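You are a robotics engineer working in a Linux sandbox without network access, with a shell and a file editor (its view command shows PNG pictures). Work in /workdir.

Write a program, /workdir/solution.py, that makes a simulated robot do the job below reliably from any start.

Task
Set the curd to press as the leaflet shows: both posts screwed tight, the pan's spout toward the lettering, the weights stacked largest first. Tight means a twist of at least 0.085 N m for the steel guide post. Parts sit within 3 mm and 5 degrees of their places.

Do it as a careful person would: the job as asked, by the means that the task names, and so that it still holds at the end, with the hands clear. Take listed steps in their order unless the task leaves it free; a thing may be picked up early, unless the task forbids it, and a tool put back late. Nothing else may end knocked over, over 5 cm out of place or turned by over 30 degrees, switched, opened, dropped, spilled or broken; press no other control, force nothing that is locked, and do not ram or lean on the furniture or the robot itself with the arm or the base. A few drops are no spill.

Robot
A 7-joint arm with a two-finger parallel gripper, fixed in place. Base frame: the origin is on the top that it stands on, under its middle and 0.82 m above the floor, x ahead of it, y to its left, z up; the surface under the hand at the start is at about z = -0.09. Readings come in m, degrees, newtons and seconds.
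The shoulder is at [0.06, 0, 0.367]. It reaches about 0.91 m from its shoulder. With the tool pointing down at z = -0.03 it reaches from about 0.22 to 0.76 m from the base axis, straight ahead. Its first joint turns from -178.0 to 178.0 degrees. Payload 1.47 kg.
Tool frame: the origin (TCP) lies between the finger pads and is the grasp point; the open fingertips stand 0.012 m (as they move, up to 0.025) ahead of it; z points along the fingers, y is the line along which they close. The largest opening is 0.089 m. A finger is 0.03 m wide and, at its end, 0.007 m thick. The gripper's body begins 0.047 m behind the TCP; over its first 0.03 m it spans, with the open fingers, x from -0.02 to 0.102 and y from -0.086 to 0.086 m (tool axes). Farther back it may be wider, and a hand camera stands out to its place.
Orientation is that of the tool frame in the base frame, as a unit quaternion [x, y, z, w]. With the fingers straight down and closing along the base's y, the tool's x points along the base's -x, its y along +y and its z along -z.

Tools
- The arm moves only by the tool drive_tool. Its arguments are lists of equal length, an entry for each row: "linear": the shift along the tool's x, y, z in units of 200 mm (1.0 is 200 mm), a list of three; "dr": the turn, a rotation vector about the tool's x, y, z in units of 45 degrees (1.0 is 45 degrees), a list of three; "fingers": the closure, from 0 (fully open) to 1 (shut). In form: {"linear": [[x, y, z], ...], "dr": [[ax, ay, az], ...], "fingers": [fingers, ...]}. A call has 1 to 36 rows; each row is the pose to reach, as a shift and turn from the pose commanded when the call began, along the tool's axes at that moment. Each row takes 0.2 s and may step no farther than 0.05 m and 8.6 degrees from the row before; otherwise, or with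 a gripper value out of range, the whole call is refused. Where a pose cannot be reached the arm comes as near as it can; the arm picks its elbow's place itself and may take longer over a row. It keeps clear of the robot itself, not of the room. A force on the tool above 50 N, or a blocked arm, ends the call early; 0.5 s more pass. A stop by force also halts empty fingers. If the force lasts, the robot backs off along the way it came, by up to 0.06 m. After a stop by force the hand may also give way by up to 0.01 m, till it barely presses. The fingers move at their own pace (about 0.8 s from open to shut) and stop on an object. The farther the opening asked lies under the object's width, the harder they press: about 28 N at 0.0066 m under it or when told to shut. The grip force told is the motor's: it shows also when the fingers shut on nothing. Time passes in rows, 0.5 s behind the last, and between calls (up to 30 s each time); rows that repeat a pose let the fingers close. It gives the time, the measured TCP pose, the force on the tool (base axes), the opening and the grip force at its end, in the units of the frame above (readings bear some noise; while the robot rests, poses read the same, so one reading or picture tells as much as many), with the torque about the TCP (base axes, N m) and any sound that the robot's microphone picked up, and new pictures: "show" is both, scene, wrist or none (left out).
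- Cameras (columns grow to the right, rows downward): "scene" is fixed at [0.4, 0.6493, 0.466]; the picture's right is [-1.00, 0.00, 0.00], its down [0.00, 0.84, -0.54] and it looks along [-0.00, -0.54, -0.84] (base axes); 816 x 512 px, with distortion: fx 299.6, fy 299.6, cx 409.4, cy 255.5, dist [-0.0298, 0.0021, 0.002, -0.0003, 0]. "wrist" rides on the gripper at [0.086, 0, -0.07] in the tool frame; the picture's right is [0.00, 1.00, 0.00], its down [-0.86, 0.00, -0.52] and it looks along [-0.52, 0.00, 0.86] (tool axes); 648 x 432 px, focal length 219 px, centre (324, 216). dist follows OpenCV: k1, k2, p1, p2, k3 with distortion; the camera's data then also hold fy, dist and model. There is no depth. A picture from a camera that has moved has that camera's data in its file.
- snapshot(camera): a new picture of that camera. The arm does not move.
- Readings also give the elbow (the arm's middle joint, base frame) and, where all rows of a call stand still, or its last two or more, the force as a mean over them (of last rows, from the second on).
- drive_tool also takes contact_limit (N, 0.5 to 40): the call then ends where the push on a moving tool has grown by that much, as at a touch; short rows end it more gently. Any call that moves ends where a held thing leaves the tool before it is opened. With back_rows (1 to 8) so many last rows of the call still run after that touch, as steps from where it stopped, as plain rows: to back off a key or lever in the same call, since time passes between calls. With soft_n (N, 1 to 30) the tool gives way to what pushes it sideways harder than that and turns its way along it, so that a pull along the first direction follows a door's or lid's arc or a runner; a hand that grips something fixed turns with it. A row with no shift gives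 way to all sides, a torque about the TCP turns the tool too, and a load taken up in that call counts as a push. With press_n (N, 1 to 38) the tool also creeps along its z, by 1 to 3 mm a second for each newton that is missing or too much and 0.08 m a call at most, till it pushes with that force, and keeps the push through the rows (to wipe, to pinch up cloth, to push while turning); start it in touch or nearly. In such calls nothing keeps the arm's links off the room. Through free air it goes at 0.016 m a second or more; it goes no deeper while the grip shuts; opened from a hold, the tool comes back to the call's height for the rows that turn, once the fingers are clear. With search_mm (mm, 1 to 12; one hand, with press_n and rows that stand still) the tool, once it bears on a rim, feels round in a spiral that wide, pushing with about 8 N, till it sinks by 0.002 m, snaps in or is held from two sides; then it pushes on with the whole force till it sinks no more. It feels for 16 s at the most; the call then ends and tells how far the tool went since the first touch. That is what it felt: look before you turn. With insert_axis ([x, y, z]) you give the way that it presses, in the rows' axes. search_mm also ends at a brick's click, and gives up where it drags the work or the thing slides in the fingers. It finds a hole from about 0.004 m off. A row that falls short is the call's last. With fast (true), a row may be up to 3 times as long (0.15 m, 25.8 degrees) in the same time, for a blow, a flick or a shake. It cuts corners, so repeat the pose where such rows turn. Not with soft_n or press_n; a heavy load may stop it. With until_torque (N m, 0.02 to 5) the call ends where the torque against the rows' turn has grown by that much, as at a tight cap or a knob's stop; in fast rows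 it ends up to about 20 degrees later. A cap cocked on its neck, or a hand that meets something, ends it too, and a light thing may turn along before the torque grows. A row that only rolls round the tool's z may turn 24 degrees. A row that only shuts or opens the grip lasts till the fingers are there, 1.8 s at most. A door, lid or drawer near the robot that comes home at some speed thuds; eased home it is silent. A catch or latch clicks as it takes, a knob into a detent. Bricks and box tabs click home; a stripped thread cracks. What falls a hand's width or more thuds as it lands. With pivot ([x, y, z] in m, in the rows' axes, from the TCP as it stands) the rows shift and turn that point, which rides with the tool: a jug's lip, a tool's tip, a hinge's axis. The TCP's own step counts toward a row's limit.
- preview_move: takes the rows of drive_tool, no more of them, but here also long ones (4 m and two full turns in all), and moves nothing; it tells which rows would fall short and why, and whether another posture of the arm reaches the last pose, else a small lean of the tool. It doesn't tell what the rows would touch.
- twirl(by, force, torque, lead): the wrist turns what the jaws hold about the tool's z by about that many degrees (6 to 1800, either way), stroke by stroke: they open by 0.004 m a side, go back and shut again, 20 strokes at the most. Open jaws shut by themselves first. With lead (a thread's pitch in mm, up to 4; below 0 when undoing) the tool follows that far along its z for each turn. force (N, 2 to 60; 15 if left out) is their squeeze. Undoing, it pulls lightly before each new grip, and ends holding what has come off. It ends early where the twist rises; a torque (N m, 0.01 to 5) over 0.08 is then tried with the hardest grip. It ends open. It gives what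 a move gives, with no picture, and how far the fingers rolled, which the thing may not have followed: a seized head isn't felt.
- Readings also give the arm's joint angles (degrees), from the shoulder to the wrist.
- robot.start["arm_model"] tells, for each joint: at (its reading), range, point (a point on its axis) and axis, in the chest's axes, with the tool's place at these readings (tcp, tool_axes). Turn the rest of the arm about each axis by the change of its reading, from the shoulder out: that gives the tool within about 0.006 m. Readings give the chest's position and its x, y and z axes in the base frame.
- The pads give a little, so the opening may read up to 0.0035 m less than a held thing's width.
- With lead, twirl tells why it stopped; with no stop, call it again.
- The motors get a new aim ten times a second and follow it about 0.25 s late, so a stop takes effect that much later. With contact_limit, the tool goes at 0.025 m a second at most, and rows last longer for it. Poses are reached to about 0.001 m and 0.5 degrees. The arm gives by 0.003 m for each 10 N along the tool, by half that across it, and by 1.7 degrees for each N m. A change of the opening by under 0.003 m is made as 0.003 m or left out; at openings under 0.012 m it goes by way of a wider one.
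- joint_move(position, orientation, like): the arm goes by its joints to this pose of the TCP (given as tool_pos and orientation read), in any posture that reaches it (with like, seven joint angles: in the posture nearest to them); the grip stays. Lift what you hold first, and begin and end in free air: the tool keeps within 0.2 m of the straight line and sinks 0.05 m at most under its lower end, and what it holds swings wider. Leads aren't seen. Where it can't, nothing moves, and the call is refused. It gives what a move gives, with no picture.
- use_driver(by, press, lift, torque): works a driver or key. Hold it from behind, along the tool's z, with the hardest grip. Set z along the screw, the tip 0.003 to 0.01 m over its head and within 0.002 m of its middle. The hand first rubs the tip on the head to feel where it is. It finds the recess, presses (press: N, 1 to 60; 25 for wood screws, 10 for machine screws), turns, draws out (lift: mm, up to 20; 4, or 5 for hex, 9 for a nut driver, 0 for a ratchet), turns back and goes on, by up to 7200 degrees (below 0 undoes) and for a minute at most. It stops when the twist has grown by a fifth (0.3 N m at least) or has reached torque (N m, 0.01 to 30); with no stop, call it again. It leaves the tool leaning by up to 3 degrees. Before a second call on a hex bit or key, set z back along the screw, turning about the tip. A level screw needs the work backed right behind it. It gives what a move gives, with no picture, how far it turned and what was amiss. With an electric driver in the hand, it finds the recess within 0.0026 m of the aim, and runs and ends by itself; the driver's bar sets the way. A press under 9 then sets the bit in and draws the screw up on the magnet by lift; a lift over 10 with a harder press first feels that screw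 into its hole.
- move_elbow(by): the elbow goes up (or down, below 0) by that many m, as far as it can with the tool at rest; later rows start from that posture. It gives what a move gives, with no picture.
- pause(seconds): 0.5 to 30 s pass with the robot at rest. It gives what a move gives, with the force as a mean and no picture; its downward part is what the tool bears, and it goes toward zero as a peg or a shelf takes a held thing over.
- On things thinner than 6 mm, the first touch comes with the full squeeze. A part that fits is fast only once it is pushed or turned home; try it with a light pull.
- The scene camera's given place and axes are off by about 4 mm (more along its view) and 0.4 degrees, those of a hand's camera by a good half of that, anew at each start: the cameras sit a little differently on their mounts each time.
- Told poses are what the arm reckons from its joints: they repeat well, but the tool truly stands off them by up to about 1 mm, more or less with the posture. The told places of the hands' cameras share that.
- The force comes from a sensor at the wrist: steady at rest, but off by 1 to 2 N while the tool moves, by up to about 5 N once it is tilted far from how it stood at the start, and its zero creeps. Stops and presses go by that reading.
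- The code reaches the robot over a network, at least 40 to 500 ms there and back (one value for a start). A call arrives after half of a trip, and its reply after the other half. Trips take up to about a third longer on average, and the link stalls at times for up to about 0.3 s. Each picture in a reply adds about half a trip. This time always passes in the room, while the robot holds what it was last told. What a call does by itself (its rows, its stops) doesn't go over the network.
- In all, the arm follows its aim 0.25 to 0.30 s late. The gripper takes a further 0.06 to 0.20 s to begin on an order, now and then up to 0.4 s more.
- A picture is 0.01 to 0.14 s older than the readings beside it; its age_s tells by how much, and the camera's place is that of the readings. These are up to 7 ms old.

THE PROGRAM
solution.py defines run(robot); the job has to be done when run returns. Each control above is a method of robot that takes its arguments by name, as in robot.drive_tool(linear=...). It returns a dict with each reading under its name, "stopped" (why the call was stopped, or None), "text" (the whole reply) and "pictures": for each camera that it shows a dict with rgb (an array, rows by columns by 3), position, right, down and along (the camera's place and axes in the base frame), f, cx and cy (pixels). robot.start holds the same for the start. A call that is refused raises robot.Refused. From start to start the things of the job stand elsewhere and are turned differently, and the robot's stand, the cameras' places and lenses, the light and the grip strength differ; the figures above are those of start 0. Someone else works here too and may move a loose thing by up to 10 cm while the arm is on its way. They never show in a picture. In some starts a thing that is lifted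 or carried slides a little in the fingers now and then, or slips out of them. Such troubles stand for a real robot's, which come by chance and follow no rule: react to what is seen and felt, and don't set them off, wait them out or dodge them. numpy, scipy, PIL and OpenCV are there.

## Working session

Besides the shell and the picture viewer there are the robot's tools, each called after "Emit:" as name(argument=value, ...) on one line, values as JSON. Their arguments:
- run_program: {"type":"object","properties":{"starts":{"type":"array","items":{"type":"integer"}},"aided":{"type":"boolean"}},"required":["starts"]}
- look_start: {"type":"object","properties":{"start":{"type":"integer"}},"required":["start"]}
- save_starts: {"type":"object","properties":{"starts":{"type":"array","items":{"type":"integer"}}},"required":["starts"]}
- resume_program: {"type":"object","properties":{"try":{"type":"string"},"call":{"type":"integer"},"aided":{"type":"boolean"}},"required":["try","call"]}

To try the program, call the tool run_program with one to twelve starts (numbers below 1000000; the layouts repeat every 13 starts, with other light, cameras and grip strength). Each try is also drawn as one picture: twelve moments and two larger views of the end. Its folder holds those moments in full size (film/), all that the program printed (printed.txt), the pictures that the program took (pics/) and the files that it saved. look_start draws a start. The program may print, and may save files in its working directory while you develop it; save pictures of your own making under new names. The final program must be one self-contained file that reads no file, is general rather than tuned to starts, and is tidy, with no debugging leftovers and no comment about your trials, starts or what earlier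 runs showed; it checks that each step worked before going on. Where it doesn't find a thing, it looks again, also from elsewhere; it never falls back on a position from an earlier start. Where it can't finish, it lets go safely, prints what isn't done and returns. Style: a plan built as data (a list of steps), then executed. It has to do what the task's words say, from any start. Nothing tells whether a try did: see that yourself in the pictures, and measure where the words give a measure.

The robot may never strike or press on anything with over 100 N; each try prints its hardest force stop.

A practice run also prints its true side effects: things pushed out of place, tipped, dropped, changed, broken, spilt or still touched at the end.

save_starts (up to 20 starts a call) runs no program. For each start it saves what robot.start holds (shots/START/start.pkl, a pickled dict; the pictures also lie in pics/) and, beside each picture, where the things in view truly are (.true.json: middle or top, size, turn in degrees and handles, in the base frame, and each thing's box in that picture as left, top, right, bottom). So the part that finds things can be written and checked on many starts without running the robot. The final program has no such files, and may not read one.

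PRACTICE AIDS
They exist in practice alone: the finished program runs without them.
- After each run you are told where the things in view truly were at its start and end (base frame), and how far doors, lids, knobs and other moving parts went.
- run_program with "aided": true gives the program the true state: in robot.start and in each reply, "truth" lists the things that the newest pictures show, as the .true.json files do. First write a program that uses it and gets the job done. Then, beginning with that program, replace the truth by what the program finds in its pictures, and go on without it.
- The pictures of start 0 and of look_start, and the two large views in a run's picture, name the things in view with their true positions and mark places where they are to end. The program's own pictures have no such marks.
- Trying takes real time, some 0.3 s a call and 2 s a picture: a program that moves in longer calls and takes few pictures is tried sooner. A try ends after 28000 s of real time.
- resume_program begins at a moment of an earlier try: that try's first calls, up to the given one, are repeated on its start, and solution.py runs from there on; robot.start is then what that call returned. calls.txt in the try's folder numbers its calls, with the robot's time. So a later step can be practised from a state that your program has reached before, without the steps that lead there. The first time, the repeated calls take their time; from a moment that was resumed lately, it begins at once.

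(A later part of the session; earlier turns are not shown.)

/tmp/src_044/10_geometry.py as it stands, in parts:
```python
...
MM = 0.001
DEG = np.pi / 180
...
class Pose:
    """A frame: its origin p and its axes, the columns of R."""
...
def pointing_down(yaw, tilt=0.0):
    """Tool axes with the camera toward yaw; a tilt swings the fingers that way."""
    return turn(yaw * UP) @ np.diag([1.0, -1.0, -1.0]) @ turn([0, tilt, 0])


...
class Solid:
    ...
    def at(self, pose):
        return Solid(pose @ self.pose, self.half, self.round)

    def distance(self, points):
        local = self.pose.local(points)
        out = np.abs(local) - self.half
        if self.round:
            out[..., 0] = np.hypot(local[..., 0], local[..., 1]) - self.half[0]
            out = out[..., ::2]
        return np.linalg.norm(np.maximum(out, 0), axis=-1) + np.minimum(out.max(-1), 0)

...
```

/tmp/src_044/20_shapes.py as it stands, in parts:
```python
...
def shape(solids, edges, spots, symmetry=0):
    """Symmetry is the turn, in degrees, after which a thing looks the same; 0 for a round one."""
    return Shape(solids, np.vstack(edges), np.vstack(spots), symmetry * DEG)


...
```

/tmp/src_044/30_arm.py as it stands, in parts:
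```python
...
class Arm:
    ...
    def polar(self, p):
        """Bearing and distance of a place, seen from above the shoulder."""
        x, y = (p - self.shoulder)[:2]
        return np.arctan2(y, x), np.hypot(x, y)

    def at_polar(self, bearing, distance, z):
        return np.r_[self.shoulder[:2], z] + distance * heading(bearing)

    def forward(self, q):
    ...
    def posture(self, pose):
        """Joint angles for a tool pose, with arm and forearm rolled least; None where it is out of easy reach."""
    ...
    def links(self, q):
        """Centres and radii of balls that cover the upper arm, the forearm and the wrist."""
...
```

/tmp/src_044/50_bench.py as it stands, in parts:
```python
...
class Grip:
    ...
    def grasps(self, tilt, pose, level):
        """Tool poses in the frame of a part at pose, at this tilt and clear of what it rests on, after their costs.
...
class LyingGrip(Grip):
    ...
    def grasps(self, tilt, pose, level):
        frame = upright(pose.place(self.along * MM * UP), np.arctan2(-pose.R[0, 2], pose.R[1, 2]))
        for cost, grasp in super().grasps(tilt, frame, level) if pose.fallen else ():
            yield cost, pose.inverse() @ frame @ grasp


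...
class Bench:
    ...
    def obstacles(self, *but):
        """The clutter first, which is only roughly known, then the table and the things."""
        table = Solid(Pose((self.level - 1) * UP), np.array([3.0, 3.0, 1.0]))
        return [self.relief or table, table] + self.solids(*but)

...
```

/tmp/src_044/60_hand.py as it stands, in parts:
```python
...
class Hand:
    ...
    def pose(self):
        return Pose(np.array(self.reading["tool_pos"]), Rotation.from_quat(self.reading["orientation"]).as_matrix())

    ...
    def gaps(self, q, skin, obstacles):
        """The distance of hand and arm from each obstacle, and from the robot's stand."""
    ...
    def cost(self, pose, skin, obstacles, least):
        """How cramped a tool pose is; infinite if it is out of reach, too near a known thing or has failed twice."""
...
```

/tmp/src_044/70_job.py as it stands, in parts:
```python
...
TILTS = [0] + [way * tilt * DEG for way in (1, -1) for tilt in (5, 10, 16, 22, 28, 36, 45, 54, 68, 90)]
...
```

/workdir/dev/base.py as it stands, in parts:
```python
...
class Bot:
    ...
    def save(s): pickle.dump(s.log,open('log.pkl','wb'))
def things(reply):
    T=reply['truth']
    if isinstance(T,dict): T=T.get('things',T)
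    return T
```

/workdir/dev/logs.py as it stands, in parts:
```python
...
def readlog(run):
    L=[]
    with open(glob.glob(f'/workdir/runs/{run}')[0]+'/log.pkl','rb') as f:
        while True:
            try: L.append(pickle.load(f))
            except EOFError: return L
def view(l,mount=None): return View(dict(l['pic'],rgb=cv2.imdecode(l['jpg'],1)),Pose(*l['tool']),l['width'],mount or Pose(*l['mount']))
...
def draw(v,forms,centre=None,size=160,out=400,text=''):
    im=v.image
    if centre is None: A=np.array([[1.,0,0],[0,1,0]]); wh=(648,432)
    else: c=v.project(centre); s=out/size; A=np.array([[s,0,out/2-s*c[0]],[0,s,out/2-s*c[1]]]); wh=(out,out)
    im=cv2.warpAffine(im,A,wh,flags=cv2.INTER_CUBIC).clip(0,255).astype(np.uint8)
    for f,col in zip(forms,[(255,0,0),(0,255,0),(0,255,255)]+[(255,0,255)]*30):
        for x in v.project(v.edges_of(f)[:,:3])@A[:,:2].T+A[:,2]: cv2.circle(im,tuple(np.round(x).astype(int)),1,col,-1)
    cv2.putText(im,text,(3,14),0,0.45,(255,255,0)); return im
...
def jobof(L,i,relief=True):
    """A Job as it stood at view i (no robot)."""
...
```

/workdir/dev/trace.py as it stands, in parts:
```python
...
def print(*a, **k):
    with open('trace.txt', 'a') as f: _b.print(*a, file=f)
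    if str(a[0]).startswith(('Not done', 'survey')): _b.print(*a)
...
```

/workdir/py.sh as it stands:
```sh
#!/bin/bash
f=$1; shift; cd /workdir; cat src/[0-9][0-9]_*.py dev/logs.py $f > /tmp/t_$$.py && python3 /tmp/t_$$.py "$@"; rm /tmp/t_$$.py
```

```bash
cd /workdir && cat > /tmp/a178.py <<'EOF'
L=readlog('045_start178')
J=jobof(L,len(L)-1); t=J.things['follower']; t.lost=None; pose=t.pose; A=J.arm
print(pose.p,pose.R[:,2],A.polar(pose.p),np.degrees(A.range).round())
grip=t.grips[1]
skin,obst=J.hand.skin(grip.approach),J.bench.obstacles(t)+t.shape.at(pose).solids
gr=[e for tilt in TILTS for e in grip.grasps(tilt,pose,J.bench.level)]
for c,g in sorted(gr,key=mark):
    tool=pose@g; q=A.posture(tool)
    if tool.R[:2,2]@tool.p[:2]>0.2: print(round(c,1),'lean',round(tool.lean/DEG),'x',tool.R[:,0],'r %.3f z %.3f'%(A.polar(tool.p)[1],tool.p[2]),'q',None if q is None else np.degrees(q).round(), J.hand.cost(tool,skin,obst,MM))
for z in (-0.075,-0.055):
  for lean in (20,30,40,45,50,55,60,65,70):
    rs=[r for r in np.arange(0.68,0.85,0.002) if A.posture(Pose(A.at_polar(0.3,r,z),pointing_down(0.3,lean*DEG))) is not None]
    q=A.posture(Pose(A.at_polar(0.3,max(rs),z),pointing_down(0.3,lean*DEG)))
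    print(z,lean,round(max(rs),3),np.degrees(q).round())
for q3 in (45,40,33,30,27,24,20,15,10,0):
    q=np.radians([0,60,0,q3,0,30,0]); _,pts,ax=A.forward(q); print(q3,np.linalg.norm(pts[5]-pts[1]).round(4),np.linalg.norm(A.forward(q)[0].p-pts[5]).round(4))
EOF
./py.sh /tmp/a178.py
```

```text
[ 0.68  0.51 -0.06] [ 0.71  0.64 -0.28] (np.float64(0.6844855898069895), np.float64(0.7994635227533139)) [[-175.  115.]
 [-116.  118.]
 [-175.  175.]
 [  -3.  181.]
 [-175.  175.]
 [ -95.  178.]
 [-175.  175.]]
5.7 lean 16 x [0.71 0.64 0.28] r 0.802 z -0.050 q None inf
5.7 lean 16 x [-0.71 -0.64 -0.28] r 0.802 z -0.050 q None inf
6.4 lean 22 x [0.69 0.62 0.37] r 0.801 z -0.051 q None inf
6.4 lean 22 x [-0.69 -0.62 -0.37] r 0.801 z -0.051 q None inf
7.2 lean 28 x [0.66 0.59 0.47] r 0.799 z -0.051 q None inf
7.2 lean 28 x [-0.66 -0.59 -0.47] r 0.799 z -0.051 q None inf
8.2 lean 36 x [0.6  0.54 0.59] r 0.798 z -0.052 q None inf
8.2 lean 36 x [-0.6  -0.54 -0.59] r 0.798 z -0.052 q None inf
9.5 lean 45 x [0.53 0.47 0.71] r 0.797 z -0.054 q [37. 99.  6. 39.  0. -3. -8.] inf
9.5 lean 45 x [-0.53 -0.47 -0.71] r 0.797 z -0.054 q None inf
10.8 lean 54 x [0.44 0.39 0.81] r 0.795 z -0.055 q None inf
10.8 lean 54 x [-0.44 -0.39 -0.81] r 0.795 z -0.055 q None inf
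18.5 lean 45 x [0.53 0.47 0.71] r 0.790 z -0.054 q [37. 96.  6. 45. -1. -6. -8.] inf
18.5 lean 45 x [-0.53 -0.47 -0.71] r 0.790 z -0.054 q None inf
27.5 lean 45 x [0.53 0.47 0.71] r 0.784 z -0.054 q [36. 94.  6. 50. -1. -8. -7.] inf
27.5 lean 45 x [-0.53 -0.47 -0.71] r 0.784 z -0.054 q None inf
-0.075 20 0.756 [17. 94. -0. 36. -0. 30.  0.]
-0.075 30 0.778 [17. 98. -0. 34. -0. 18.  0.]
-0.075 40 0.788 [ 17. 102.  -0.  34.  -0.   4.   0.]
-0.075 45 0.788 [ 17. 103.  -0.  35.   0.  -3.   0.]
-0.075 50 0.786 [ 17. 105.  -0.  35.   0. -10.   0.]
-0.075 55 0.78 [ 17. 108.  -0.  34.   0. -17.  -0.]
-0.075 60 0.77 [ 17. 110.  -0.  35.   0. -25.  -0.]
-0.075 65 0.758 [ 17. 113.   0.  34.   0. -32.  -0.]
-0.075 70 0.738 [ 17. 114.   0.  37.   0. -41.  -0.]
-0.055 20 0.764 [17. 93. -0. 35. -0. 32.  0.]
-0.055 30 0.786 [17. 96. -0. 35. -0. 19.  0.]
-0.055 40 0.798 [17. 99. -0. 34. -0.  6.  0.]
-0.055 45 0.8 [ 17. 102.  -0.  33.  -0.  -0.   0.]
-0.055 50 0.798 [ 17. 103.  -0.  34.   0.  -8.   0.]
-0.055 55 0.792 [ 17. 105.  -0.  36.   0. -16.  -0.]
-0.055 60 0.784 [ 17. 107.  -0.  36.   0. -23.  -0.]
-0.055 65 0.772 [ 17. 109.   0.  36.   0. -31.  -0.]
-0.055 70 0.758 [ 17. 113.   0.  34.   0. -37.  -0.]
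45 0.6369 0.2583
40 0.6417 0.2583
33 0.6463 0.2583
30 0.6476 0.2583
27 0.6484 0.2583
24 0.6488 0.2583
20 0.6486 0.2583
15 0.6473 0.2583
10 0.6448 0.2583
0 0.636 0.2583
```

```bash
cd /workdir && cat > /tmp/a178.py <<'EOF'
L=readlog('045_start178')
J=jobof(L,len(L)-1); t=J.things['follower']; t.lost=None; pose=t.pose; A=J.arm
grip=t.grips[1]
skin,obst=J.hand.skin(grip.approach),J.bench.obstacles(t)+t.shape.at(pose).solids
names=['relief','table']+[x.name for x in J.things.values() if x.pose and x is not t for s in x.shape.solids]+['self']*2+['stand']*2
gr=[e for tilt in TILTS for e in grip.grasps(tilt,pose,J.bench.level)]
for c,g in sorted(gr,key=mark):
    tool=pose@g; q=A.posture(tool)
    if q is not None:
        G=J.hand.gaps(q,skin,obst); print(c,[(names[k],round(G[k]*1000,1)) for k in np.argsort(G)[:5]])
        balls,radii=A.links(q); k=np.argsort(G[1:])[0]+1; d=obst[k].distance(balls)-radii; print(d.argmin(),d.min(),balls[d.argmin()])
from PIL import Image
Image.fromarray(np.hstack([draw(view(L[k]),[t.form]) for k in (-3,-1)])).save('/tmp/a.png')
EOF
./py.sh /tmp/a178.py
```

```text
9.5 [('first post', np.float64(-6.0)), ('second post', np.float64(5.2)), ('hoop', np.float64(8.2)), ('self', np.float64(10.5)), ('table', np.float64(12.7))]
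28 -0.005989535344119709 [0.52 0.31 0.08]
18.5 [('first post', np.float64(-7.3)), ('second post', np.float64(5.4)), ('hoop', np.float64(7.4)), ('self', np.float64(10.4)), ('table', np.float64(12.8))]
29 -0.007310925329246772 [0.53 0.31 0.06]
27.5 [('first post', np.float64(-7.4)), ('second post', np.float64(5.0)), ('hoop', np.float64(7.2)), ('self', np.float64(10.4)), ('table', np.float64(12.7))]
29 -0.007389692756253834 [0.52 0.31 0.06]
```

```bash
cd /workdir && grep -n "did not get round" -B12 -A8 runs/045_start180/trace.txt | cut -c1-190; echo; grep -n "does not come to rest" -B14 -A10 runs/045_start175/trace.txt | cut -c1-190
```

```text
221-  attempt: place pan try 2 done t=476 [4.0s]
222-  choose_grasp: curd r 0.498 tilt 0 at [-0.   0.  34.5] yaw 2 [4.2s]
223-    482.4 drive take/reach_for p [440.6 203.    2.9] miss [-0.6 -0.1  0.1] F [0.3, -0.3, -0.1] w 72.0 g 0.0   
224-    485.7 drive take/reach_for p [440.3 203.  153. ] miss [-0.3  0.   0.1] F [-0.1, -0.3, 0.0] w 72.0 g 0.0   
225-    487.8 joint take/reach_for p [201.9 477.1 152.8] miss [-0.1  0.1 -0.1] F [0.0, -0.3, 0.1] w 72.0 g 0.1   
226-    493.4 drive take/reach_for p [202.  477.3  34.6] miss [0.  0.3 0.2] F [-0.2, -0.2, 0.2] w 72.0 g 0.1   
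227-   view 49
228-  search: curd 0.75 err [-0.2  1.  -0.2] lean 0.3/0 [0.1s]
229-    497.4 drive take/reach_for p [201.6 477.3 -15.3] miss [-0.2  0.3  0.5] F [-0.2, -0.3, -0.2] w 72.0 g 0.0   
230-   view 50
231-  search: curd 0.65 err [-0.4  0.9 -0.9] lean 0.2/0 [0.1s]
232-    500.2 drive take/reach_for p [202.2 477.9 -34.5] miss [ 0.6  1.1 21.9] F [-0.3, -0.3, 0.5] w 72.0 g 0.7 NOT OK stopped in row 7: the force on the tool changed by as much as was aske 
233:place curd: the fingers did not get round it
234-    503.2 drive attempt/back_off p [202.  476.8  15.7] miss [-0.2 -1.1  0.2] F [-0.4, -0.3, 0.0] w 72.0 g 0.1   
235-  attempt: place curd try 1 NOT DONE t=503 [4.7s]
236-  choose_grasp: curd r 0.498 tilt 0 at [ 0.  -0.  34.5] yaw -28 [3.5s]
237-    508.1 drive take/reach_for p [202.  476.9  15.5] miss [-0.2 -1.   0. ] F [-0.4, -0.3, -0.1] w 72.0 g 0.0   
238-    509.7 joint take/reach_for p [201.8 476.7  34.2] miss [ 0.2 -0.1  0.6] F [-0.3, -0.2, -0.1] w 72.0 g 0.0   
239-   view 51
240-  search: curd 0.76 err [ 0.6 -0.2 -0.6] lean 0.2/0 [0.1s]
241-INJECT? followed curd by 65 in take/reach_for err [ 0.6 -0.2 -0.6] lean 0.2/0

48-   view 15
49-  sight: first post True 0.80 err [-0.9  0.2 -0.9] lean 0.1/0 [0.0s]
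50-     77.4 drive take/reach_for p [ 766.9 -207.6  149.1] miss [ 0.5 -0.1  0.1] F [-0.1, -0.8, 0.0] w 36.7 g 0.0   
51-     79.3 drive place/take p [ 766.8 -207.6  149. ] miss [ 0.4 -0.1 -0. ] F [-0.1, -0.9, -0.1] w 16.1 g 27.5   
52-     81.7 drive place/take p [ 766.6 -207.2  193.5] miss [ 0.2  0.3 -0.5] F [-0.4, -0.9, -2.6] w 15.6 g 28.3   
53-   view 16
54-  in_fingers: first post 0.80 hold [-11.4  -0.1 156. ] [ 4.3 -0. ] err [-0.1  0.2 -0.9] lean 0.8/1 SLID [0.3s]
55-     83.2 drive put_down/carry p [ 766.7 -207.7  197.8] miss [ 0.2  0.1 -0.7] F [0.3, -0.5, -2.9] w 15.6 g 27.6   
56-   view 17
57-  in_fingers: first post 0.81 hold [-12.4  -0.2 155.9] [4.6 0. ] err [ 0.  -0.5  0.4] lean 0.2/1 [0.0s]
58-     85.8 drive put_down/lower p [ 766.7 -207.6  192.5] miss [0.2 0.2 3. ] F [0.1, -0.7, -1.1] w 15.6 g 27.7 NOT OK stopped in row 8: the force on the tool changed by as much as was aske 
59-     87.4 drive put_down/lower p [ 766.7 -207.6  192.5] miss [0.  0.  3.7] F [0.2, -0.8, -1.0] w 15.6 g 28.0 NOT OK stopped in row 4: the force on the tool changed by as much as was aske 
60-     88.5 drive put_down/lower p [ 766.3 -207.5  201.3] miss [-0.4  0.1 -0.5] F [-0.2, -0.7, -2.4] w 15.6 g 28.5   
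61-  lower: False above 37.8 [0.0s]
62:place first post: it does not come to rest
63-     90.9 drive attempt/back_off p [ 764.8 -207.4  237.5] miss [ -1.9   0.2 -14.3] F [-0.1, -0.6, -2.7] w 15.6 g 27.3 NOT OK short  
64-      keys {'out of reach, approached as far as the arm can': 'row 9 (row 9: the arm is stretched; short by 0.005 m and 0.0 degrees)'}
65-  attempt: place first post try 1 NOT DONE t=91 [1.6s]
66-     93.1 joint insert/carry p [ 692.6 -186.2  250.5] miss [-0.4  0.1 -0.3] F [-0.6, -0.5, -2.9] w 15.6 g 27.6   
67-   view 18
68-  in_fingers: first post 0.81 hold [-12.7  -0.6 155.9] [4.8 0.2] err [-0.1  0.1  0.1] lean 0.3/0 [0.0s]
69-     95.0 joint insert/carry p [559.2 -80.3 250.2] miss [-0.2  0.7 -0.6] F [-0.2, -0.9, -2.6] w 15.6 g 28.0   
70-   view 19
71-  in_fingers: first post 0.69 hold [-12.9  -0.3 155.9] [4.9 0.2] err [-0.8  0.  -0.3] lean 0.6/1 [0.3s]
72-     97.3 drive insert/carry p [559.2 -81.3 225.2] miss [-0.2 -0.3 -0.6] F [-0.1, -0.7, -2.2] w 15.6 g 27.5   
```

```bash
cd /workdir && grep -n "slipped\|attempt\|choose_grasp\|SLID\|seek\|lower:" runs/045_start182/trace.txt | cut -c1-170 | sed -n 8,60p; echo; grep -n "above 93.1" -B10 -A12 runs/045_start183/trace.txt | cut -c1-190
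```

```text
91:    214.5 drive attempt/tighten p [557.4 289.5  82.3] miss [0. 0. 0.] F [0.0, -0.4, 0.5] w 28.6 g 0.0   
96:  attempt: tighten first post try 1 done t=216 [0.2s]
97:  choose_grasp: second post r 0.524 tilt 0 at [  0.   0. 142.] yaw 11 [0.3s]
131:  lower: True above 0.7 [0.0s]
132:    251.1 drive attempt/place p [426.4 398.   85.5] miss [ 0.   0.  -0.1] F [0.1, -0.4, 0.6] w 28.6 g 0.0   
137:  attempt: place second post try 1 done t=253 [1.3s]
138:    254.4 drive attempt/tighten p [426.  398.1 153.1] miss [-0.4  0.1 -0. ] F [-0.1, -0.5, 0.4] w 28.6 g 0.1   
139:    255.9 drive attempt/tighten p [426.  398.2 134.5] miss [-0.2  0.3 -0.3] F [0.1, -0.3, 0.7] w 28.6 g 0.0   
140:    259.1 drive attempt/tighten p [426.  398.1  84.5] miss [-0.2  0.2 -0.3] F [0.0, 0.0, 0.5] w 28.6 g 0.1   
143:    356.2 drive attempt/tighten p [426.  397.4  79.4] miss [ 0.   0.  -0.1] F [0.0, -0.8, 0.5] w 28.6 g 0.1   
148:  attempt: tighten second post try 1 done t=358 [0.2s]
149:  choose_grasp: pan r 0.715 tilt 0 at [-0.  46.6 32.5] yaw -70 [2.2s]
168:   TROUBLE in joint_move insert/carry: it slipped out of the fingers
169:place pan: it slipped out of the fingers
170:    394.7 drive attempt/back_off p [651.5 264.7 215.9] miss [ 0.3  0.2 -0.1] F [0.1, -0.8, 0.6] w 15.0 g 0.1   
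171:  attempt: place pan try 1 NOT DONE t=395 [3.9s]
181:  seek: pan 4 views 0.45 at [717.3 278.3 -90.8] leeway 0 err [ 1.  -1.  -0.8] lean 0.0/0 yaw 0.1 [19.0s]
182:  choose_grasp: pan r 0.714 tilt 0 at [-0.  46.6 32.5] yaw -71 [2.5s]
193:   TROUBLE in drive_tool place/take: it slipped out of the fingers
194:place pan: it slipped out of the fingers
195:    449.2 drive attempt/back_off p [682.  246.6  30.5] miss [ 0.1 -0.5  0.4] F [-0.1, -0.6, 0.7] w 15.0 g 0.0   
196:  attempt: place pan try 2 NOT DONE t=449 [22.7s]
206:  seek: pan 4 views 0.45 at [717.3 279.2 -90.8] leeway 0 err [-0.1 -0.1 -0.8] lean 0.0/0 yaw 0.2 [20.1s]
207:  choose_grasp: pan r 0.714 tilt 0 at [-0.  46.6 32.5] yaw -71 [2.5s]
239:  lower: True above -0.5 [0.0s]
240:    523.0 drive attempt/place p [463.3 306.3 -37. ] miss [ 0.1 -1.   0.1] F [0.1, -0.5, 0.8] w 15.0 g 0.0   
245:  attempt: place pan try 3 done t=524 [24.9s]
246:  choose_grasp: curd r 0.604 tilt 0 at [ 0.   0.  34.5] yaw -48 [4.4s]
280:  lower: True above 0.3 [0.0s]
281:    575.5 drive attempt/place p [492.  343.2 -25. ] miss [0. 0. 0.] F [0.0, -0.8, 1.0] w 63.2 g 0.1   
286:  attempt: place curd try 1 done t=577 [5.9s]
287:  choose_grasp: hoop r 0.770 tilt 36 at [-4.5  0.  63.2] yaw -33 [4.1s]
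300:   TROUBLE in drive_tool place/take: it slipped out of the fingers
301:place hoop: it slipped out of the fingers
302:    609.8 drive attempt/back_off p [696.9 425.4  68.2] miss [-0.4  0.3 -0.7] F [-0.1, -0.4, 0.9] w 72.8 g 0.2   
303:  attempt: place hoop try 1 NOT DONE t=610 [4.5s]
313:  seek: hoop 4 views 0.74 at [795.7 425.8 -58.9] leeway 0 err [ 0.7 -0.5  0.1] lean 90.0/90 [9.2s]
318:    666.9 drive attempt/back_off p [635.8 424.4 212.6] miss [0.1 0.2 0.2] F [0.2, -0.9, 0.6] w 88.7 g 0.0   
319:  attempt: place hoop try 2 NOT DONE t=667 [64.5s]
329:  seek: hoop 4 views 0.73 at [796.  425.7 -58.5] leeway 0 err [ 1.  -0.5 -0.4] lean 88.6/90 [5.5s]
334:    721.4 drive attempt/back_off p [635.7 424.3 211.2] miss [-0.4 -0.2  0.1] F [0.2, -0.5, 0.4] w 88.7 g 0.0   
335:  attempt: place hoop try 3 NOT DONE t=721 [61.5s]
345:  seek: hoop 4 views 0.73 at [795.7 426.1 -58.9] leeway 0 err [ 0.7 -0.3  0.1] lean 90.0/90 [5.6s]
349:  choose_grasp: hoop r 0.850 tilt 45 at [ 0.   5.6 75.3] yaw -30 [0.7s]
377:  lower: True above 2.3 [0.0s]
380:  attempt: place hoop try 4 NOT DONE t=786 [12.7s]
381:  choose_grasp: hoop r 0.680 tilt 0 at [ 0.   0.  64.6] yaw -6 [2.1s]
415:  lower: True above -1.8 [0.0s]
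416:    828.4 drive attempt/place p [492.1 343.2   0.8] miss [0. 0. 0.] F [0.2, -0.3, 0.8] w 73.1 g 0.0   
421:  attempt: place hoop try 5 done t=830 [3.3s]
422:  choose_grasp: follower r 0.703 tilt 0 at [ 0.  -0.  54.9] yaw -0 [2.2s]
457:  lower: True above 0.2 [0.0s]
458:    873.1 drive attempt/place p [492.3 343.   34.1] miss [-0.1  0.   0. ] F [0.1, -0.6, 0.5] w 37.7 g 0.1   

397-    703.9 drive insert/align p [527.3 172.  184.2] miss [-0.1  0.5  0.6] F [0.3, -0.2, -4.6] w 56.0 g 27.9   
398-   view 89
399-  in_fingers: large weight 0.72 hold [ 1.4 -0.  41.9] [-3.8 -0. ] err [-1.  -0.3  0.3] lean 0.1/1 [0.0s]
400-  follow_press: 0.76 err [ 0.9 -0.1  0.7] lean 0.0/0 yaw 0.3 [0.1s]
401-    705.5 drive insert/align p [525.7 173.3 183.9] miss [-0.4 -0.2  0.3] F [0.5, -0.2, -4.8] w 56.0 g 27.5   
402-    707.9 drive insert/lower p [525.8 173.4 174.2] miss [-0.3 -0.1 -0.4] F [0.5, -0.5, -4.8] w 56.0 g 27.7   
403-    712.5 drive insert/lower p [525.6 174.   99.5] miss [-0.5  0.5  0.5] F [0.6, 0.0, -5.2] w 56.0 g 27.0   
404-    714.5 drive insert/lower p [525.7 174.   97.3] miss [-0.4  0.5  8.2] F [0.5, -0.4, -3.1] w 56.0 g 27.6 NOT OK stopped in row 6: the force on the tool changed by as much as was aske  
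405-    716.3 drive insert/lower p [525.2 173.7  97.4] miss [-0.5 -0.3  7.8] F [0.4, -0.6, -4.0] w 56.0 g 27.8 NOT OK stopped in row 5: the force on the tool changed by as much as was aske  
406-    720.9 drive insert/lower p [525.9 173.8 187.7] miss [ 0.7  0.1 -0.2] F [0.5, 0.1, -5.0] w 56.0 g 27.3   
407:  lower: False above 93.1 [0.0s]
408-    722.3 drive insert/carry p [526.2 173.6 209.1] miss [ 0.2  0.1 -0. ] F [0.3, 0.0, -5.0] w 56.0 g 26.9   
409-   view 90
410-  in_fingers: large weight 0.65 hold [ 1.1 -0.1 46.5] [-3.4 -0. ] err [-1.6 -0.8 -1.4] lean 0.3/1 SLID [0.4s]
411-    724.3 drive insert/carry p [526.8 173.4 212.9] miss [ 0.5 -0.2 -0.8] F [0.0, -0.2, -5.1] w 56.0 g 27.4   
412-   view 91
413-  in_fingers: large weight 0.71 hold [ 1.2 -0.  46.3] [-3.3 -0. ] err [-0.5 -1.  -1.4] lean 0.2/1 [0.0s]
414-   view 92
415-  in_fingers: large weight 0.72 hold [ 1.3 -0.  46.1] [-3.3 -0. ] err [-1.4 -1.  -1.2] lean 0.2/2 [0.0s]
416-  follow_press: 0.73 err [ 1.1 -0.2  0.1] lean 0.0/0 yaw 0.4 [0.1s]
417-    727.6 drive insert/align p [526.7 173.5 186.4] miss [ 0.5  0.1 -0.7] F [0.4, -0.4, -4.8] w 56.0 g 27.7   
418-   view 93
419-  in_fingers: large weight 0.75 hold [ 1.5  0.  45.8] [-3.4 -0. ] err [-0.3 -0.9 -0.5] lean 0.3/1 [0.0s]
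```

```bash
cd /workdir; df -h /workdir | tail -1; du -sh runs
```

```text
/dev/vda        252G   18G   64G  22% /
15G	runs
```

Emit:
run_program(starts=[185,186,187,188,189,190,191,192,193,194,195,196], aided=true)

```text
start 185: the program ran to its end; ended at 717 s after 314 calls; force stops 0; side effects: none; picture: runs/046_start185/film.png
truly, at the start (base frame, m): cheese press base middle [0.553, -0.208, -0.07], turned 97.0 degrees; blue whey pan middle [0.701, -0.472, -0.079], turned 51.0 degrees; wrapped curd middle [0.465, 0.08, -0.07], turned 89.0 degrees; perforated cheese hoop middle [0.709, -0.267, -0.055], turned -22.0 degrees; wooden follower middle [0.741, -0.144, -0.062], turned 88.0 degrees; pressing bar middle [0.474, -0.474, -0.04], turned -98.0 degrees; large iron weight middle [0.545, -0.007, -0.076], turned -65.0 degrees; medium iron weight middle [0.816, 0.004, -0.079], turned 38.0 degrees; small iron weight middle [0.575, -0.474, -0.079], turned -106.0 degrees; steel guide post middle [0.546, 0.09, -0.002], turned 62.0 degrees; steel guide post middle [0.574, 0.143, -0.002], turned 62.0 degrees; curd stand middle [0.673, -0.015, -0.087], turned 90.0 degrees; drilled post rest middle [0.56, 0.116, -0.072], turned 62.0 degrees; leaflet middle [0.318, -0.197, 0.043], turned 92.0 degrees
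truly, at the end (base frame, m): cheese press base middle [0.552, -0.207, -0.07], turned 98.0 degrees; blue whey pan middle [0.565, -0.206, -0.058], turned 97.0 degrees; perforated cheese hoop middle [0.552, -0.207, -0.03], turned -59.0 degrees; wooden follower middle [0.552, -0.208, 0.008], turned 66.0 degrees; pressing bar middle [0.552, -0.207, 0.086], turned -82.0 degrees; large iron weight middle [0.552, -0.207, 0.066], turned -132.0 degrees; medium iron weight middle [0.552, -0.207, 0.091], turned 16.0 degrees; small iron weight middle [0.552, -0.208, 0.114], turned -84.0 degrees; steel guide post middle [0.563, -0.292, 0.017], turned 12.0 degrees; steel guide post middle [0.541, -0.123, 0.017], turned 43.0 degrees; leaflet middle [0.318, -0.197, 0.043], turned 92.0 degrees; curd stand middle [0.673, -0.015, -0.087], turned 90.0 degrees; drilled post rest middle [0.56, 0.116, -0.072], turned 62.0 degrees

start 186: the program ran to its end; ended at 797 s after 357 calls; force stops 0; side effects: none; picture: runs/046_start186/film.png
truly, at the start (base frame, m): cheese press base middle [0.479, 0.267, -0.07], turned 135.0 degrees; blue whey pan middle [0.664, 0.193, -0.079], turned 131.0 degrees; wrapped curd middle [0.541, 0.44, -0.07], turned 23.0 degrees; perforated cheese hoop middle [0.646, 0.38, -0.055], turned 118.0 degrees; wooden follower middle [0.733, 0.323, -0.062], turned -80.0 degrees; pressing bar middle [0.638, 0.052, -0.04], turned -47.0 degrees; large iron weight middle [0.493, 0.566, -0.076], turned 18.0 degrees; medium iron weight middle [0.322, 0.375, -0.079], turned -53.0 degrees; small iron weight middle [0.76, 0.092, -0.079], turned 39.0 degrees; steel guide post middle [0.255, 0.426, -0.002], turned 158.0 degrees; steel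 guide post middle [0.2, 0.449, -0.002], turned 158.0 degrees; drilled post rest middle [0.227, 0.438, -0.072], turned 158.0 degrees; curd stand middle [0.416, 0.465, -0.087], turned 135.0 degrees; leaflet middle [0.398, 0.051, 0.043], turned 127.0 degrees
truly, at the end (base frame, m): cheese press base middle [0.479, 0.267, -0.07], turned 135.0 degrees; blue whey pan middle [0.489, 0.276, -0.058], turned 135.0 degrees; perforated cheese hoop middle [0.479, 0.267, -0.03], turned 73.0 degrees; wooden follower middle [0.479, 0.268, 0.008], turned -156.0 degrees; pressing bar middle [0.48, 0.267, 0.086], turned -45.0 degrees; large iron weight middle [0.479, 0.267, 0.066], turned -30.0 degrees; medium iron weight middle [0.479, 0.267, 0.091], turned -159.0 degrees; small iron weight middle [0.48, 0.266, 0.114], turned 67.0 degrees; steel guide post middle [0.539, 0.207, 0.017], turned 172.0 degrees; steel guide post middle [0.419, 0.327, 0.017], turned 136.0 degrees; leaflet middle [0.398, 0.051, 0.043], turned 127.0 degrees; curd stand middle [0.416, 0.465, -0.087], turned 135.0 degrees; drilled post rest middle [0.227, 0.438, -0.072], turned 158.0 degrees

start 187: the program ran to its end; ended at 871 s after 320 calls; force stops 0; side effects: none; picture: runs/046_start187/film.png
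truly, at the start (base frame, m): cheese press base middle [0.465, 0.242, -0.07], turned 131.0 degrees; blue whey pan middle [0.789, 0.222, -0.079], turned 36.0 degrees; wrapped curd middle [0.413, 0.597, -0.07], turned -99.0 degrees; perforated cheese hoop middle [0.603, 0.385, -0.055], turned 122.0 degrees; wooden follower middle [0.533, 0.443, -0.062], turned -153.0 degrees; pressing bar middle [0.623, 0.063, -0.04], turned 133.0 degrees; large iron weight middle [0.329, 0.411, -0.076], turned 21.0 degrees; medium iron weight middle [0.234, 0.467, -0.079], turned 119.0 degrees; small iron weight middle [0.624, 0.164, -0.079], turned 131.0 degrees; steel guide post middle [0.161, 0.357, -0.002], turned 107.0 degrees; steel guide post middle [0.144, 0.414, -0.002], turned 107.0 degrees; drilled post rest middle [0.153, 0.385, -0.072], turned 107.0 degrees; leaflet middle [0.351, 0.09, 0.043], turned 135.0 degrees; curd stand middle [0.416, 0.465, -0.087], turned 135.0 degrees
truly, at the end (base frame, m): cheese press base middle [0.465, 0.242, -0.07], turned 131.0 degrees; blue whey pan middle [0.475, 0.25, -0.058], turned 130.0 degrees; perforated cheese hoop middle [0.466, 0.242, -0.03], turned 73.0 degrees; wooden follower middle [0.467, 0.242, 0.008], turned 158.0 degrees; pressing bar middle [0.465, 0.242, 0.086], turned 131.0 degrees; large iron weight middle [0.465, 0.242, 0.066], turned -29.0 degrees; medium iron weight middle [0.465, 0.242, 0.091], turned 85.0 degrees; small iron weight middle [0.466, 0.242, 0.114], turned -160.0 degrees; steel guide post middle [0.52, 0.177, 0.017], turned 54.0 degrees; steel guide post middle [0.41, 0.306, 0.017], turned 77.0 degrees; leaflet middle [0.351, 0.09, 0.043], turned 135.0 degrees; curd stand middle [0.416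, 0.465, -0.087], turned 135.0 degrees

start 188: the program ran to its end; ended at 725 s after 308 calls; force stops 0; side effects: none; picture: runs/046_start188/film.png
truly, at the start (base frame, m): cheese press base middle [0.499, -0.022, 0.02], turned 136.0 degrees; blue whey pan middle [0.337, -0.196, 0.011], turned 55.0 degrees; wrapped curd middle [0.599, -0.376, 0.02], turned 96.0 degrees; perforated cheese hoop middle [0.225, -0.024, 0.035], turned 145.0 degrees; wooden follower middle [0.435, -0.35, 0.028], turned -77.0 degrees; pressing bar middle [0.301, 0.173, 0.05], turned -50.0 degrees; large iron weight middle [0.64, -0.13, 0.014], turned -54.0 degrees; medium iron weight middle [0.379, -0.072, 0.011], turned 34.0 degrees; small iron weight middle [0.242, 0.1, 0.011], turned -91.0 degrees; steel guide post middle [0.754, -0.15, 0.088], turned -77.0 degrees; steel guide post middle [0.768, -0.208, 0.088], turned -77.0 degrees; leaflet middle [0.621, 0.128, 0.133], turned -45.0 degrees
truly, at the end (base frame, m): cheese press base middle [0.499, -0.022, 0.02], turned 136.0 degrees; blue whey pan middle [0.508, -0.013, 0.032], turned 136.0 degrees; perforated cheese hoop middle [0.5, -0.022, 0.06], turned 145.0 degrees; wooden follower middle [0.5, -0.022, 0.098], turned -31.0 degrees; pressing bar middle [0.499, -0.022, 0.176], turned -44.0 degrees; large iron weight middle [0.499, -0.023, 0.156], turned -23.0 degrees; medium iron weight middle [0.499, -0.022, 0.181], turned 155.0 degrees; small iron weight middle [0.499, -0.022, 0.204], turned -116.0 degrees; steel guide post middle [0.438, 0.037, 0.107], turned -55.0 degrees; steel guide post middle [0.56, -0.081, 0.107], turned -56.0 degrees; leaflet middle [0.621, 0.128, 0.133],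 turned -45.0 degrees; curd stand middle [0.503, -0.253, 0.003], turned -45.0 degrees; drilled post rest middle [0.761, -0.179, 0.018], turned -77.0 degrees

start 189: the program ran to its end; ended at 869 s after 318 calls; force stops 0; side effects: none; picture: runs/046_start189/film.png
truly, at the start (base frame, m): cheese press base middle [0.468, 0.303, -0.07], turned 134.0 degrees; blue whey pan middle [0.674, 0.199, -0.079], turned -51.0 degrees; wrapped curd middle [0.412, 0.574, -0.064], turned 163.0 degrees; perforated cheese hoop middle [0.725, 0.366, -0.055], turned -155.0 degrees; wooden follower middle [0.555, 0.543, -0.062], turned -122.0 degrees; pressing bar middle [0.763, 0.132, -0.04], turned -125.0 degrees; large iron weight middle [0.152, 0.461, -0.076], turned -1.0 degrees; medium iron weight middle [0.226, 0.603, -0.079], turned -50.0 degrees; small iron weight middle [0.632, 0.315, -0.079], turned -7.0 degrees; steel guide post middle [0.295, 0.46, -0.002], turned 137.0 degrees; steel guide post middle [0.251, 0.501, -0.002], turned 137.0 degrees; drilled post rest middle [0.273, 0.481, -0.072], turned 137.0 degrees; leaflet middle [0.326, 0.182, 0.043], turned 134.0 degrees
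truly, at the end (base frame, m): cheese press base middle [0.468, 0.303, -0.07], turned 133.0 degrees; blue whey pan middle [0.478, 0.311, -0.058], turned 133.0 degrees; perforated cheese hoop middle [0.469, 0.303, -0.03], turned 173.0 degrees; wooden follower middle [0.468, 0.303, 0.008], turned 177.0 degrees; pressing bar middle [0.469, 0.303, 0.086], turned -47.0 degrees; large iron weight middle [0.469, 0.303, 0.066], turned -62.0 degrees; medium iron weight middle [0.468, 0.302, 0.091], turned -142.0 degrees; small iron weight middle [0.469, 0.302, 0.114], turned 6.0 degrees; steel guide post middle [0.526, 0.241, 0.017], turned 67.0 degrees; steel guide post middle [0.41, 0.365, 0.017], turned 126.0 degrees; leaflet middle [0.326, 0.182, 0.043], turned 134.0 degrees; drilled post rest middle [0.273, 0.48, -0.072], turned 138.0 degrees; curd stand middle [0.452, 0.587, -0.087], turned 128.0 degrees

start 190: the program ran to its end; ended at 826 s after 321 calls; force stops 0; side effects: none; picture: runs/046_start190/film.png
truly, at the start (base frame, m): cheese press base middle [0.564, -0.07, -0.07], turned 85.0 degrees; blue whey pan middle [0.576, -0.351, -0.079], turned -14.0 degrees; wrapped curd middle [0.628, 0.254, -0.07], turned -125.0 degrees; perforated cheese hoop middle [0.803, -0.09, -0.055], turned 113.0 degrees; wooden follower middle [0.751, 0.003, -0.062], turned -134.0 degrees; pressing bar middle [0.444, -0.315, -0.04], turned -75.0 degrees; large iron weight middle [0.313, 0.256, -0.076], turned 79.0 degrees; medium iron weight middle [0.457, 0.116, -0.079], turned 111.0 degrees; small iron weight middle [0.755, -0.369, -0.079], turned -57.0 degrees; steel guide post middle [0.497, 0.201, -0.002], turned 93.0 degrees; steel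 guide post middle [0.493, 0.261, -0.002], turned 93.0 degrees; leaflet middle [0.279, -0.016, 0.043], turned 91.0 degrees; curd stand middle [0.623, 0.135, -0.087], turned 90.0 degrees; drilled post rest middle [0.495, 0.231, -0.072], turned 93.0 degrees
truly, at the end (base frame, m): cheese press base middle [0.564, -0.07, -0.07], turned 85.0 degrees; blue whey pan middle [0.577, -0.071, -0.058], turned 86.0 degrees; perforated cheese hoop middle [0.564, -0.071, -0.03], turned 63.0 degrees; wooden follower middle [0.564, -0.071, 0.008], turned 177.0 degrees; pressing bar middle [0.564, -0.071, 0.086], turned -95.0 degrees; large iron weight middle [0.564, -0.071, 0.066], turned -1.0 degrees; medium iron weight middle [0.564, -0.071, 0.091], turned 76.0 degrees; small iron weight middle [0.565, -0.071, 0.114], turned -32.0 degrees; steel guide post middle [0.557, -0.155, 0.017], turned 17.0 degrees; steel guide post middle [0.571, 0.014, 0.017], turned 60.0 degrees; leaflet middle [0.279, -0.016, 0.043], turned 91.0 degrees; curd stand middle [0.623, 0.135, -0.087], turned 90.0 degrees; drilled post rest middle [0.495, 0.231, -0.072], turned 93.0 degrees

start 191: the program ran to its end; ended at 2056 s after 698 calls; force stops 0; side effects: cp weight small on the floor; picture: runs/046_start191/film.png
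truly, at the start (base frame, m): cheese press base middle [0.487, 0.322, -0.07], turned 148.0 degrees; blue whey pan middle [0.658, 0.208, -0.079], turned 142.0 degrees; wrapped curd middle [0.445, 0.605, -0.07], turned -7.0 degrees; perforated cheese hoop middle [0.656, 0.378, -0.055], turned 149.0 degrees; wooden follower middle [0.604, 0.459, -0.062], turned -122.0 degrees; pressing bar middle [0.631, 0.065, -0.04], turned 135.0 degrees; large iron weight middle [0.318, 0.407, -0.076], turned 128.0 degrees; medium iron weight middle [0.129, 0.419, -0.079], turned 125.0 degrees; small iron weight middle [0.72, 0.129, -0.079], turned 140.0 degrees; steel guide post middle [0.281, 0.542, -0.002], turned 136.0 degrees; steel guide post middle [0.238, 0.584, -0.002], turned 136.0 degrees; leaflet middle [0.636, -0.283, 0.043], turned 135.0 degrees; hive roof middle [0.792, -0.141, -0.055], turned 135.0 degrees; leaflet middle [0.299, 0.21, 0.043], turned 135.0 degrees; purple cell plug middle [0.844, 0.023, -0.078], turned 135.0 degrees; folded blue t-shirt middle [0.426, -0.417, 0.03], turned 46.0 degrees
truly, at the end (base frame, m): cheese press base middle [0.487, 0.322, -0.07], turned 148.0 degrees; blue whey pan middle [0.494, 0.333, -0.058], turned 148.0 degrees; perforated cheese hoop middle [0.488, 0.322, -0.03], turned 118.0 degrees; wooden follower middle [0.487, 0.322, 0.008], turned -161.0 degrees; pressing bar middle [0.491, 0.322, 0.087], turned 148.0 degrees; large iron weight middle [0.49, 0.321, 0.067], turned 128.0 degrees; medium iron weight middle [0.492, 0.322, 0.092], turned 47.0 degrees; steel guide post middle [0.559, 0.277, 0.017], turned 61.0 degrees; steel guide post middle [0.415, 0.367, 0.017], turned 107.0 degrees
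Not done: place small weight

start 192: the program ran to its end; ended at 708 s after 310 calls; force stops 0; side effects: none; picture: runs/046_start192/film.png
truly, at the start (base frame, m): cheese press base middle [0.516, 0.288, -0.07], turned 134.0 degrees; blue whey pan middle [0.713, 0.185, -0.079], turned 106.0 degrees; wrapped curd middle [0.267, 0.562, -0.07], turned 39.0 degrees; perforated cheese hoop middle [0.671, 0.447, -0.055], turned -159.0 degrees; wooden follower middle [0.351, 0.373, -0.062], turned -118.0 degrees; pressing bar middle [0.643, 0.034, -0.04], turned 141.0 degrees; large iron weight middle [0.565, 0.494, -0.076], turned 46.0 degrees; medium iron weight middle [0.462, 0.605, -0.079], turned 117.0 degrees; small iron weight middle [0.746, 0.031, -0.079], turned -43.0 degrees; steel guide post middle [0.205, 0.4, -0.002], turned 166.0 degrees; steel guide post middle [0.147, 0.414, -0.002], turned 166.0 degrees; leaflet middle [0.298, 0.112, 0.043], turned 134.0 degrees
truly, at the end (base frame, m): cheese press base middle [0.516, 0.288, -0.07], turned 134.0 degrees; blue whey pan middle [0.526, 0.297, -0.058], turned 134.0 degrees; perforated cheese hoop middle [0.516, 0.287, -0.03], turned 170.0 degrees; wooden follower middle [0.517, 0.287, 0.008], turned -164.0 degrees; pressing bar middle [0.516, 0.287, 0.086], turned 134.0 degrees; large iron weight middle [0.516, 0.287, 0.066], turned 32.0 degrees; medium iron weight middle [0.516, 0.287, 0.091], turned 101.0 degrees; small iron weight middle [0.516, 0.287, 0.114], turned 4.0 degrees; steel guide post middle [0.575, 0.226, 0.017], turned -173.0 degrees; steel guide post middle [0.457, 0.349, 0.017], turned 143.0 degrees; leaflet middle [0.298, 0.112, 0.043], turned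 134.0 degrees; curd stand middle [0.416, 0.465, -0.087], turned 135.0 degrees

start 193: the program ran to its end; ended at 1054 s after 454 calls; force stops 0; side effects: none; picture: runs/046_start193/film.png
truly, at the start (base frame, m): cheese press base middle [0.459, 0.246, -0.07], turned 157.0 degrees; blue whey pan middle [0.764, 0.33, -0.079], turned -141.0 degrees; wrapped curd middle [0.202, 0.476, -0.07], turned -136.0 degrees; perforated cheese hoop middle [0.61, 0.509, -0.055], turned -85.0 degrees; wooden follower middle [0.554, 0.431, -0.062], turned 64.0 degrees; pressing bar middle [0.641, 0.02, -0.04], turned 141.0 degrees; large iron weight middle [0.281, 0.33, -0.076], turned -130.0 degrees; medium iron weight middle [0.462, 0.581, -0.079], turned -37.0 degrees; small iron weight middle [0.768, 0.06, -0.079], turned -37.0 degrees; steel guide post middle [0.327, 0.523, -0.002], turned 165.0 degrees; steel guide post middle [0.269, 0.539, -0.002], turned 165.0 degrees; leaflet middle [0.295, 0.097, 0.043], turned 137.0 degrees
truly, at the end (base frame, m): cheese press base middle [0.459, 0.246, -0.07], turned 157.0 degrees; blue whey pan middle [0.465, 0.258, -0.058], turned 157.0 degrees; perforated cheese hoop middle [0.459, 0.246, -0.03], turned 124.0 degrees; wooden follower middle [0.46, 0.246, 0.008], turned 41.0 degrees; pressing bar middle [0.459, 0.246, 0.086], turned 157.0 degrees; large iron weight middle [0.459, 0.245, 0.066], turned -110.0 degrees; medium iron weight middle [0.459, 0.246, 0.091], turned -75.0 degrees; small iron weight middle [0.459, 0.246, 0.114], turned -1.0 degrees; steel guide post middle [0.537, 0.213, 0.017], turned -179.0 degrees; steel guide post middle [0.381, 0.28, 0.017], turned 135.0 degrees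; leaflet middle [0.295, 0.097, 0.043], turned 137.0 degrees; curd stand middle [0.416, 0.465, -0.087], turned 135.0 degrees; drilled post rest middle [0.298, 0.531, -0.072], turned 164.0 degrees

start 194: the program ran to its end; ended at 842 s after 344 calls; force stops 0; side effects: none; picture: runs/046_start194/film.png
truly, at the start (base frame, m): cheese press base middle [0.476, -0.026, 0.02], turned 145.0 degrees; blue whey pan middle [0.211, 0.028, 0.011], turned 144.0 degrees; wrapped curd middle [0.389, -0.343, 0.026], turned -173.0 degrees; perforated cheese hoop middle [0.238, -0.208, 0.035], turned -169.0 degrees; wooden follower middle [0.43, -0.17, 0.028], turned -71.0 degrees; pressing bar middle [0.345, 0.207, 0.05], turned -121.0 degrees; large iron weight middle [0.506, -0.402, 0.014], turned 36.0 degrees; medium iron weight middle [0.575, -0.166, 0.011], turned -118.0 degrees; small iron weight middle [0.262, 0.285, 0.011], turned 8.0 degrees; steel guide post middle [0.677, -0.205, 0.088], turned -27.0 degrees; steel guide post middle [0.731, -0.232, 0.088], turned -27.0 degrees; leaflet middle [0.641, 0.102, 0.133], turned -45.0 degrees
truly, at the end (base frame, m): cheese press base middle [0.476, -0.026, 0.02], turned 145.0 degrees; blue whey pan middle [0.484, -0.015, 0.032], turned 145.0 degrees; perforated cheese hoop middle [0.476, -0.026, 0.06], turned -130.0 degrees; wooden follower middle [0.476, -0.026, 0.098], turned -31.0 degrees; pressing bar middle [0.477, -0.026, 0.176], turned -35.0 degrees; large iron weight middle [0.477, -0.026, 0.156], turned 16.0 degrees; medium iron weight middle [0.476, -0.026, 0.181], turned -89.0 degrees; small iron weight middle [0.476, -0.026, 0.204], turned 3.0 degrees; steel guide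 post middle [0.407, 0.024, 0.107], turned 5.0 degrees; steel guide post middle [0.545, -0.075, 0.107], turned -16.0 degrees; leaflet middle [0.641, 0.102, 0.133], turned -45.0 degrees; drilled post rest middle [0.704, -0.219, 0.018], turned -27.0 degrees; curd stand middle [0.413, -0.309, 0.003], turned -56.0 degrees

start 195: the program ran to its end; ended at 811 s after 340 calls; force stops 0; side effects: none; picture: runs/046_start195/film.png
truly, at the start (base frame, m): cheese press base middle [0.492, 0.345, -0.07], turned 141.0 degrees; blue whey pan middle [0.73, 0.282, -0.079], turned 132.0 degrees; wrapped curd middle [0.333, 0.538, -0.07], turned -81.0 degrees; perforated cheese hoop middle [0.701, 0.425, -0.055], turned 120.0 degrees; wooden follower middle [0.555, 0.5, -0.062], turned -96.0 degrees; pressing bar middle [0.625, 0.116, -0.04], turned 136.0 degrees; large iron weight middle [0.296, 0.433, -0.076], turned -76.0 degrees; medium iron weight middle [0.338, 0.683, -0.079], turned 136.0 degrees; small iron weight middle [0.707, 0.136, -0.079], turned -29.0 degrees; steel guide post middle [0.188, 0.462, -0.002], turned 119.0 degrees; steel guide post middle [0.159, 0.514, -0.002], turned 119.0 degrees; leaflet middle [0.338, 0.162, 0.043], turned 133.0 degrees; sock middle [0.209, -0.182, 0.005], its own corners (two of the hem, then the upper outer ends) [[0.401, -0.156, 0.007], [0.204, -0.092, 0.002], [0.028, -0.266, 0.003], [0.09, -0.318, 0.003]], the middle of its top edge [0.256, -0.159, 0.002], 100% lying open
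truly, at the end (base frame, m): cheese press base middle [0.492, 0.344, -0.07], turned 140.0 degrees; blue whey pan middle [0.5, 0.354, -0.058], turned 140.0 degrees; perforated cheese hoop middle [0.491, 0.345, -0.03], turned 170.0 degrees; wooden follower middle [0.491, 0.345, 0.008], turned -135.0 degrees; pressing bar middle [0.491, 0.344, 0.086], turned 140.0 degrees; large iron weight middle [0.491, 0.343, 0.066], turned -85.0 degrees; medium iron weight middle [0.491, 0.344, 0.091], turned 99.0 degrees; small iron weight middle [0.491, 0.344, 0.114], turned -9.0 degrees; steel guide post middle [0.557, 0.29, 0.017], turned 67.0 degrees; steel guide post middle [0.426, 0.398, 0.017], turned 100.0 degrees; leaflet middle [0.338, 0.162, 0.043], turned 133.0 degrees; curd stand middle [0.416, 0.536, -0.087], turned 135.0 degrees

start 196: the program ran to its end; ended at 853 s after 320 calls; force stops 0; side effects: none; picture: runs/046_start196/film.png
truly, at the start (base frame, m): cheese press base middle [0.524, 0.174, -0.07], turned 136.0 degrees; blue whey pan middle [0.771, 0.25, -0.079], turned 148.0 degrees; wrapped curd middle [0.48, 0.483, -0.07], turned -45.0 degrees; perforated cheese hoop middle [0.701, 0.374, -0.055], turned 77.0 degrees; wooden follower middle [0.708, 0.098, -0.062], turned 8.0 degrees; pressing bar middle [0.721, -0.059, -0.04], turned 128.0 degrees; large iron weight middle [0.208, 0.256, -0.076], turned 16.0 degrees; medium iron weight middle [0.426, 0.567, -0.079], turned -163.0 degrees; small iron weight middle [0.631, 0.27, -0.079], turned -115.0 degrees; steel guide post middle [0.341, 0.375, -0.002], turned 125.0 degrees; steel guide post middle [0.306, 0.424, -0.002], turned 125.0 degrees; leaflet middle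 [0.371, 0.031, 0.043], turned 137.0 degrees; sock middle [0.28, -0.324, 0.005], its own corners (two of the hem, then the upper outer ends) [[0.471, -0.298, 0.007], [0.275, -0.234, 0.002], [0.099, -0.407, 0.003], [0.161, -0.459, 0.003]], the middle of its top edge [0.327, -0.301, 0.002], 100% lying open; leaflet middle [0.742, -0.389, 0.043], turned 135.0 degrees; folded blue t-shirt middle [0.532, -0.523, 0.03], turned 46.0 degrees; folded red t-shirt middle [0.531, -0.516, 0.01], turned 44.0 degrees
truly, at the end (base frame, m): cheese press base middle [0.524, 0.174, -0.07], turned 136.0 degrees; blue whey pan middle [0.533, 0.183, -0.058], turned 136.0 degrees; perforated cheese hoop middle [0.524, 0.174, -0.03], turned 33.0 degrees; wooden follower middle [0.525, 0.174, 0.008], turned 1.0 degrees; pressing bar middle [0.524, 0.174, 0.086], turned 136.0 degrees; large iron weight middle [0.525, 0.174, 0.066], turned -58.0 degrees; medium iron weight middle [0.524, 0.174, 0.091], turned -132.0 degrees; small iron weight middle [0.525, 0.173, 0.114], turned -128.0 degrees; steel guide post middle [0.585, 0.115, 0.017], turned 54.0 degrees; steel guide post middle [0.463, 0.233, 0.017], turned 101.0 degrees; leaflet middle [0.371, 0.031, 0.043], turned 137.0 degrees; curd stand middle [0.486, 0.395, -0.087], turned 135.0 degrees; drilled post rest middle [0.324, 0.399, -0.072], turned 125.0 degrees
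```

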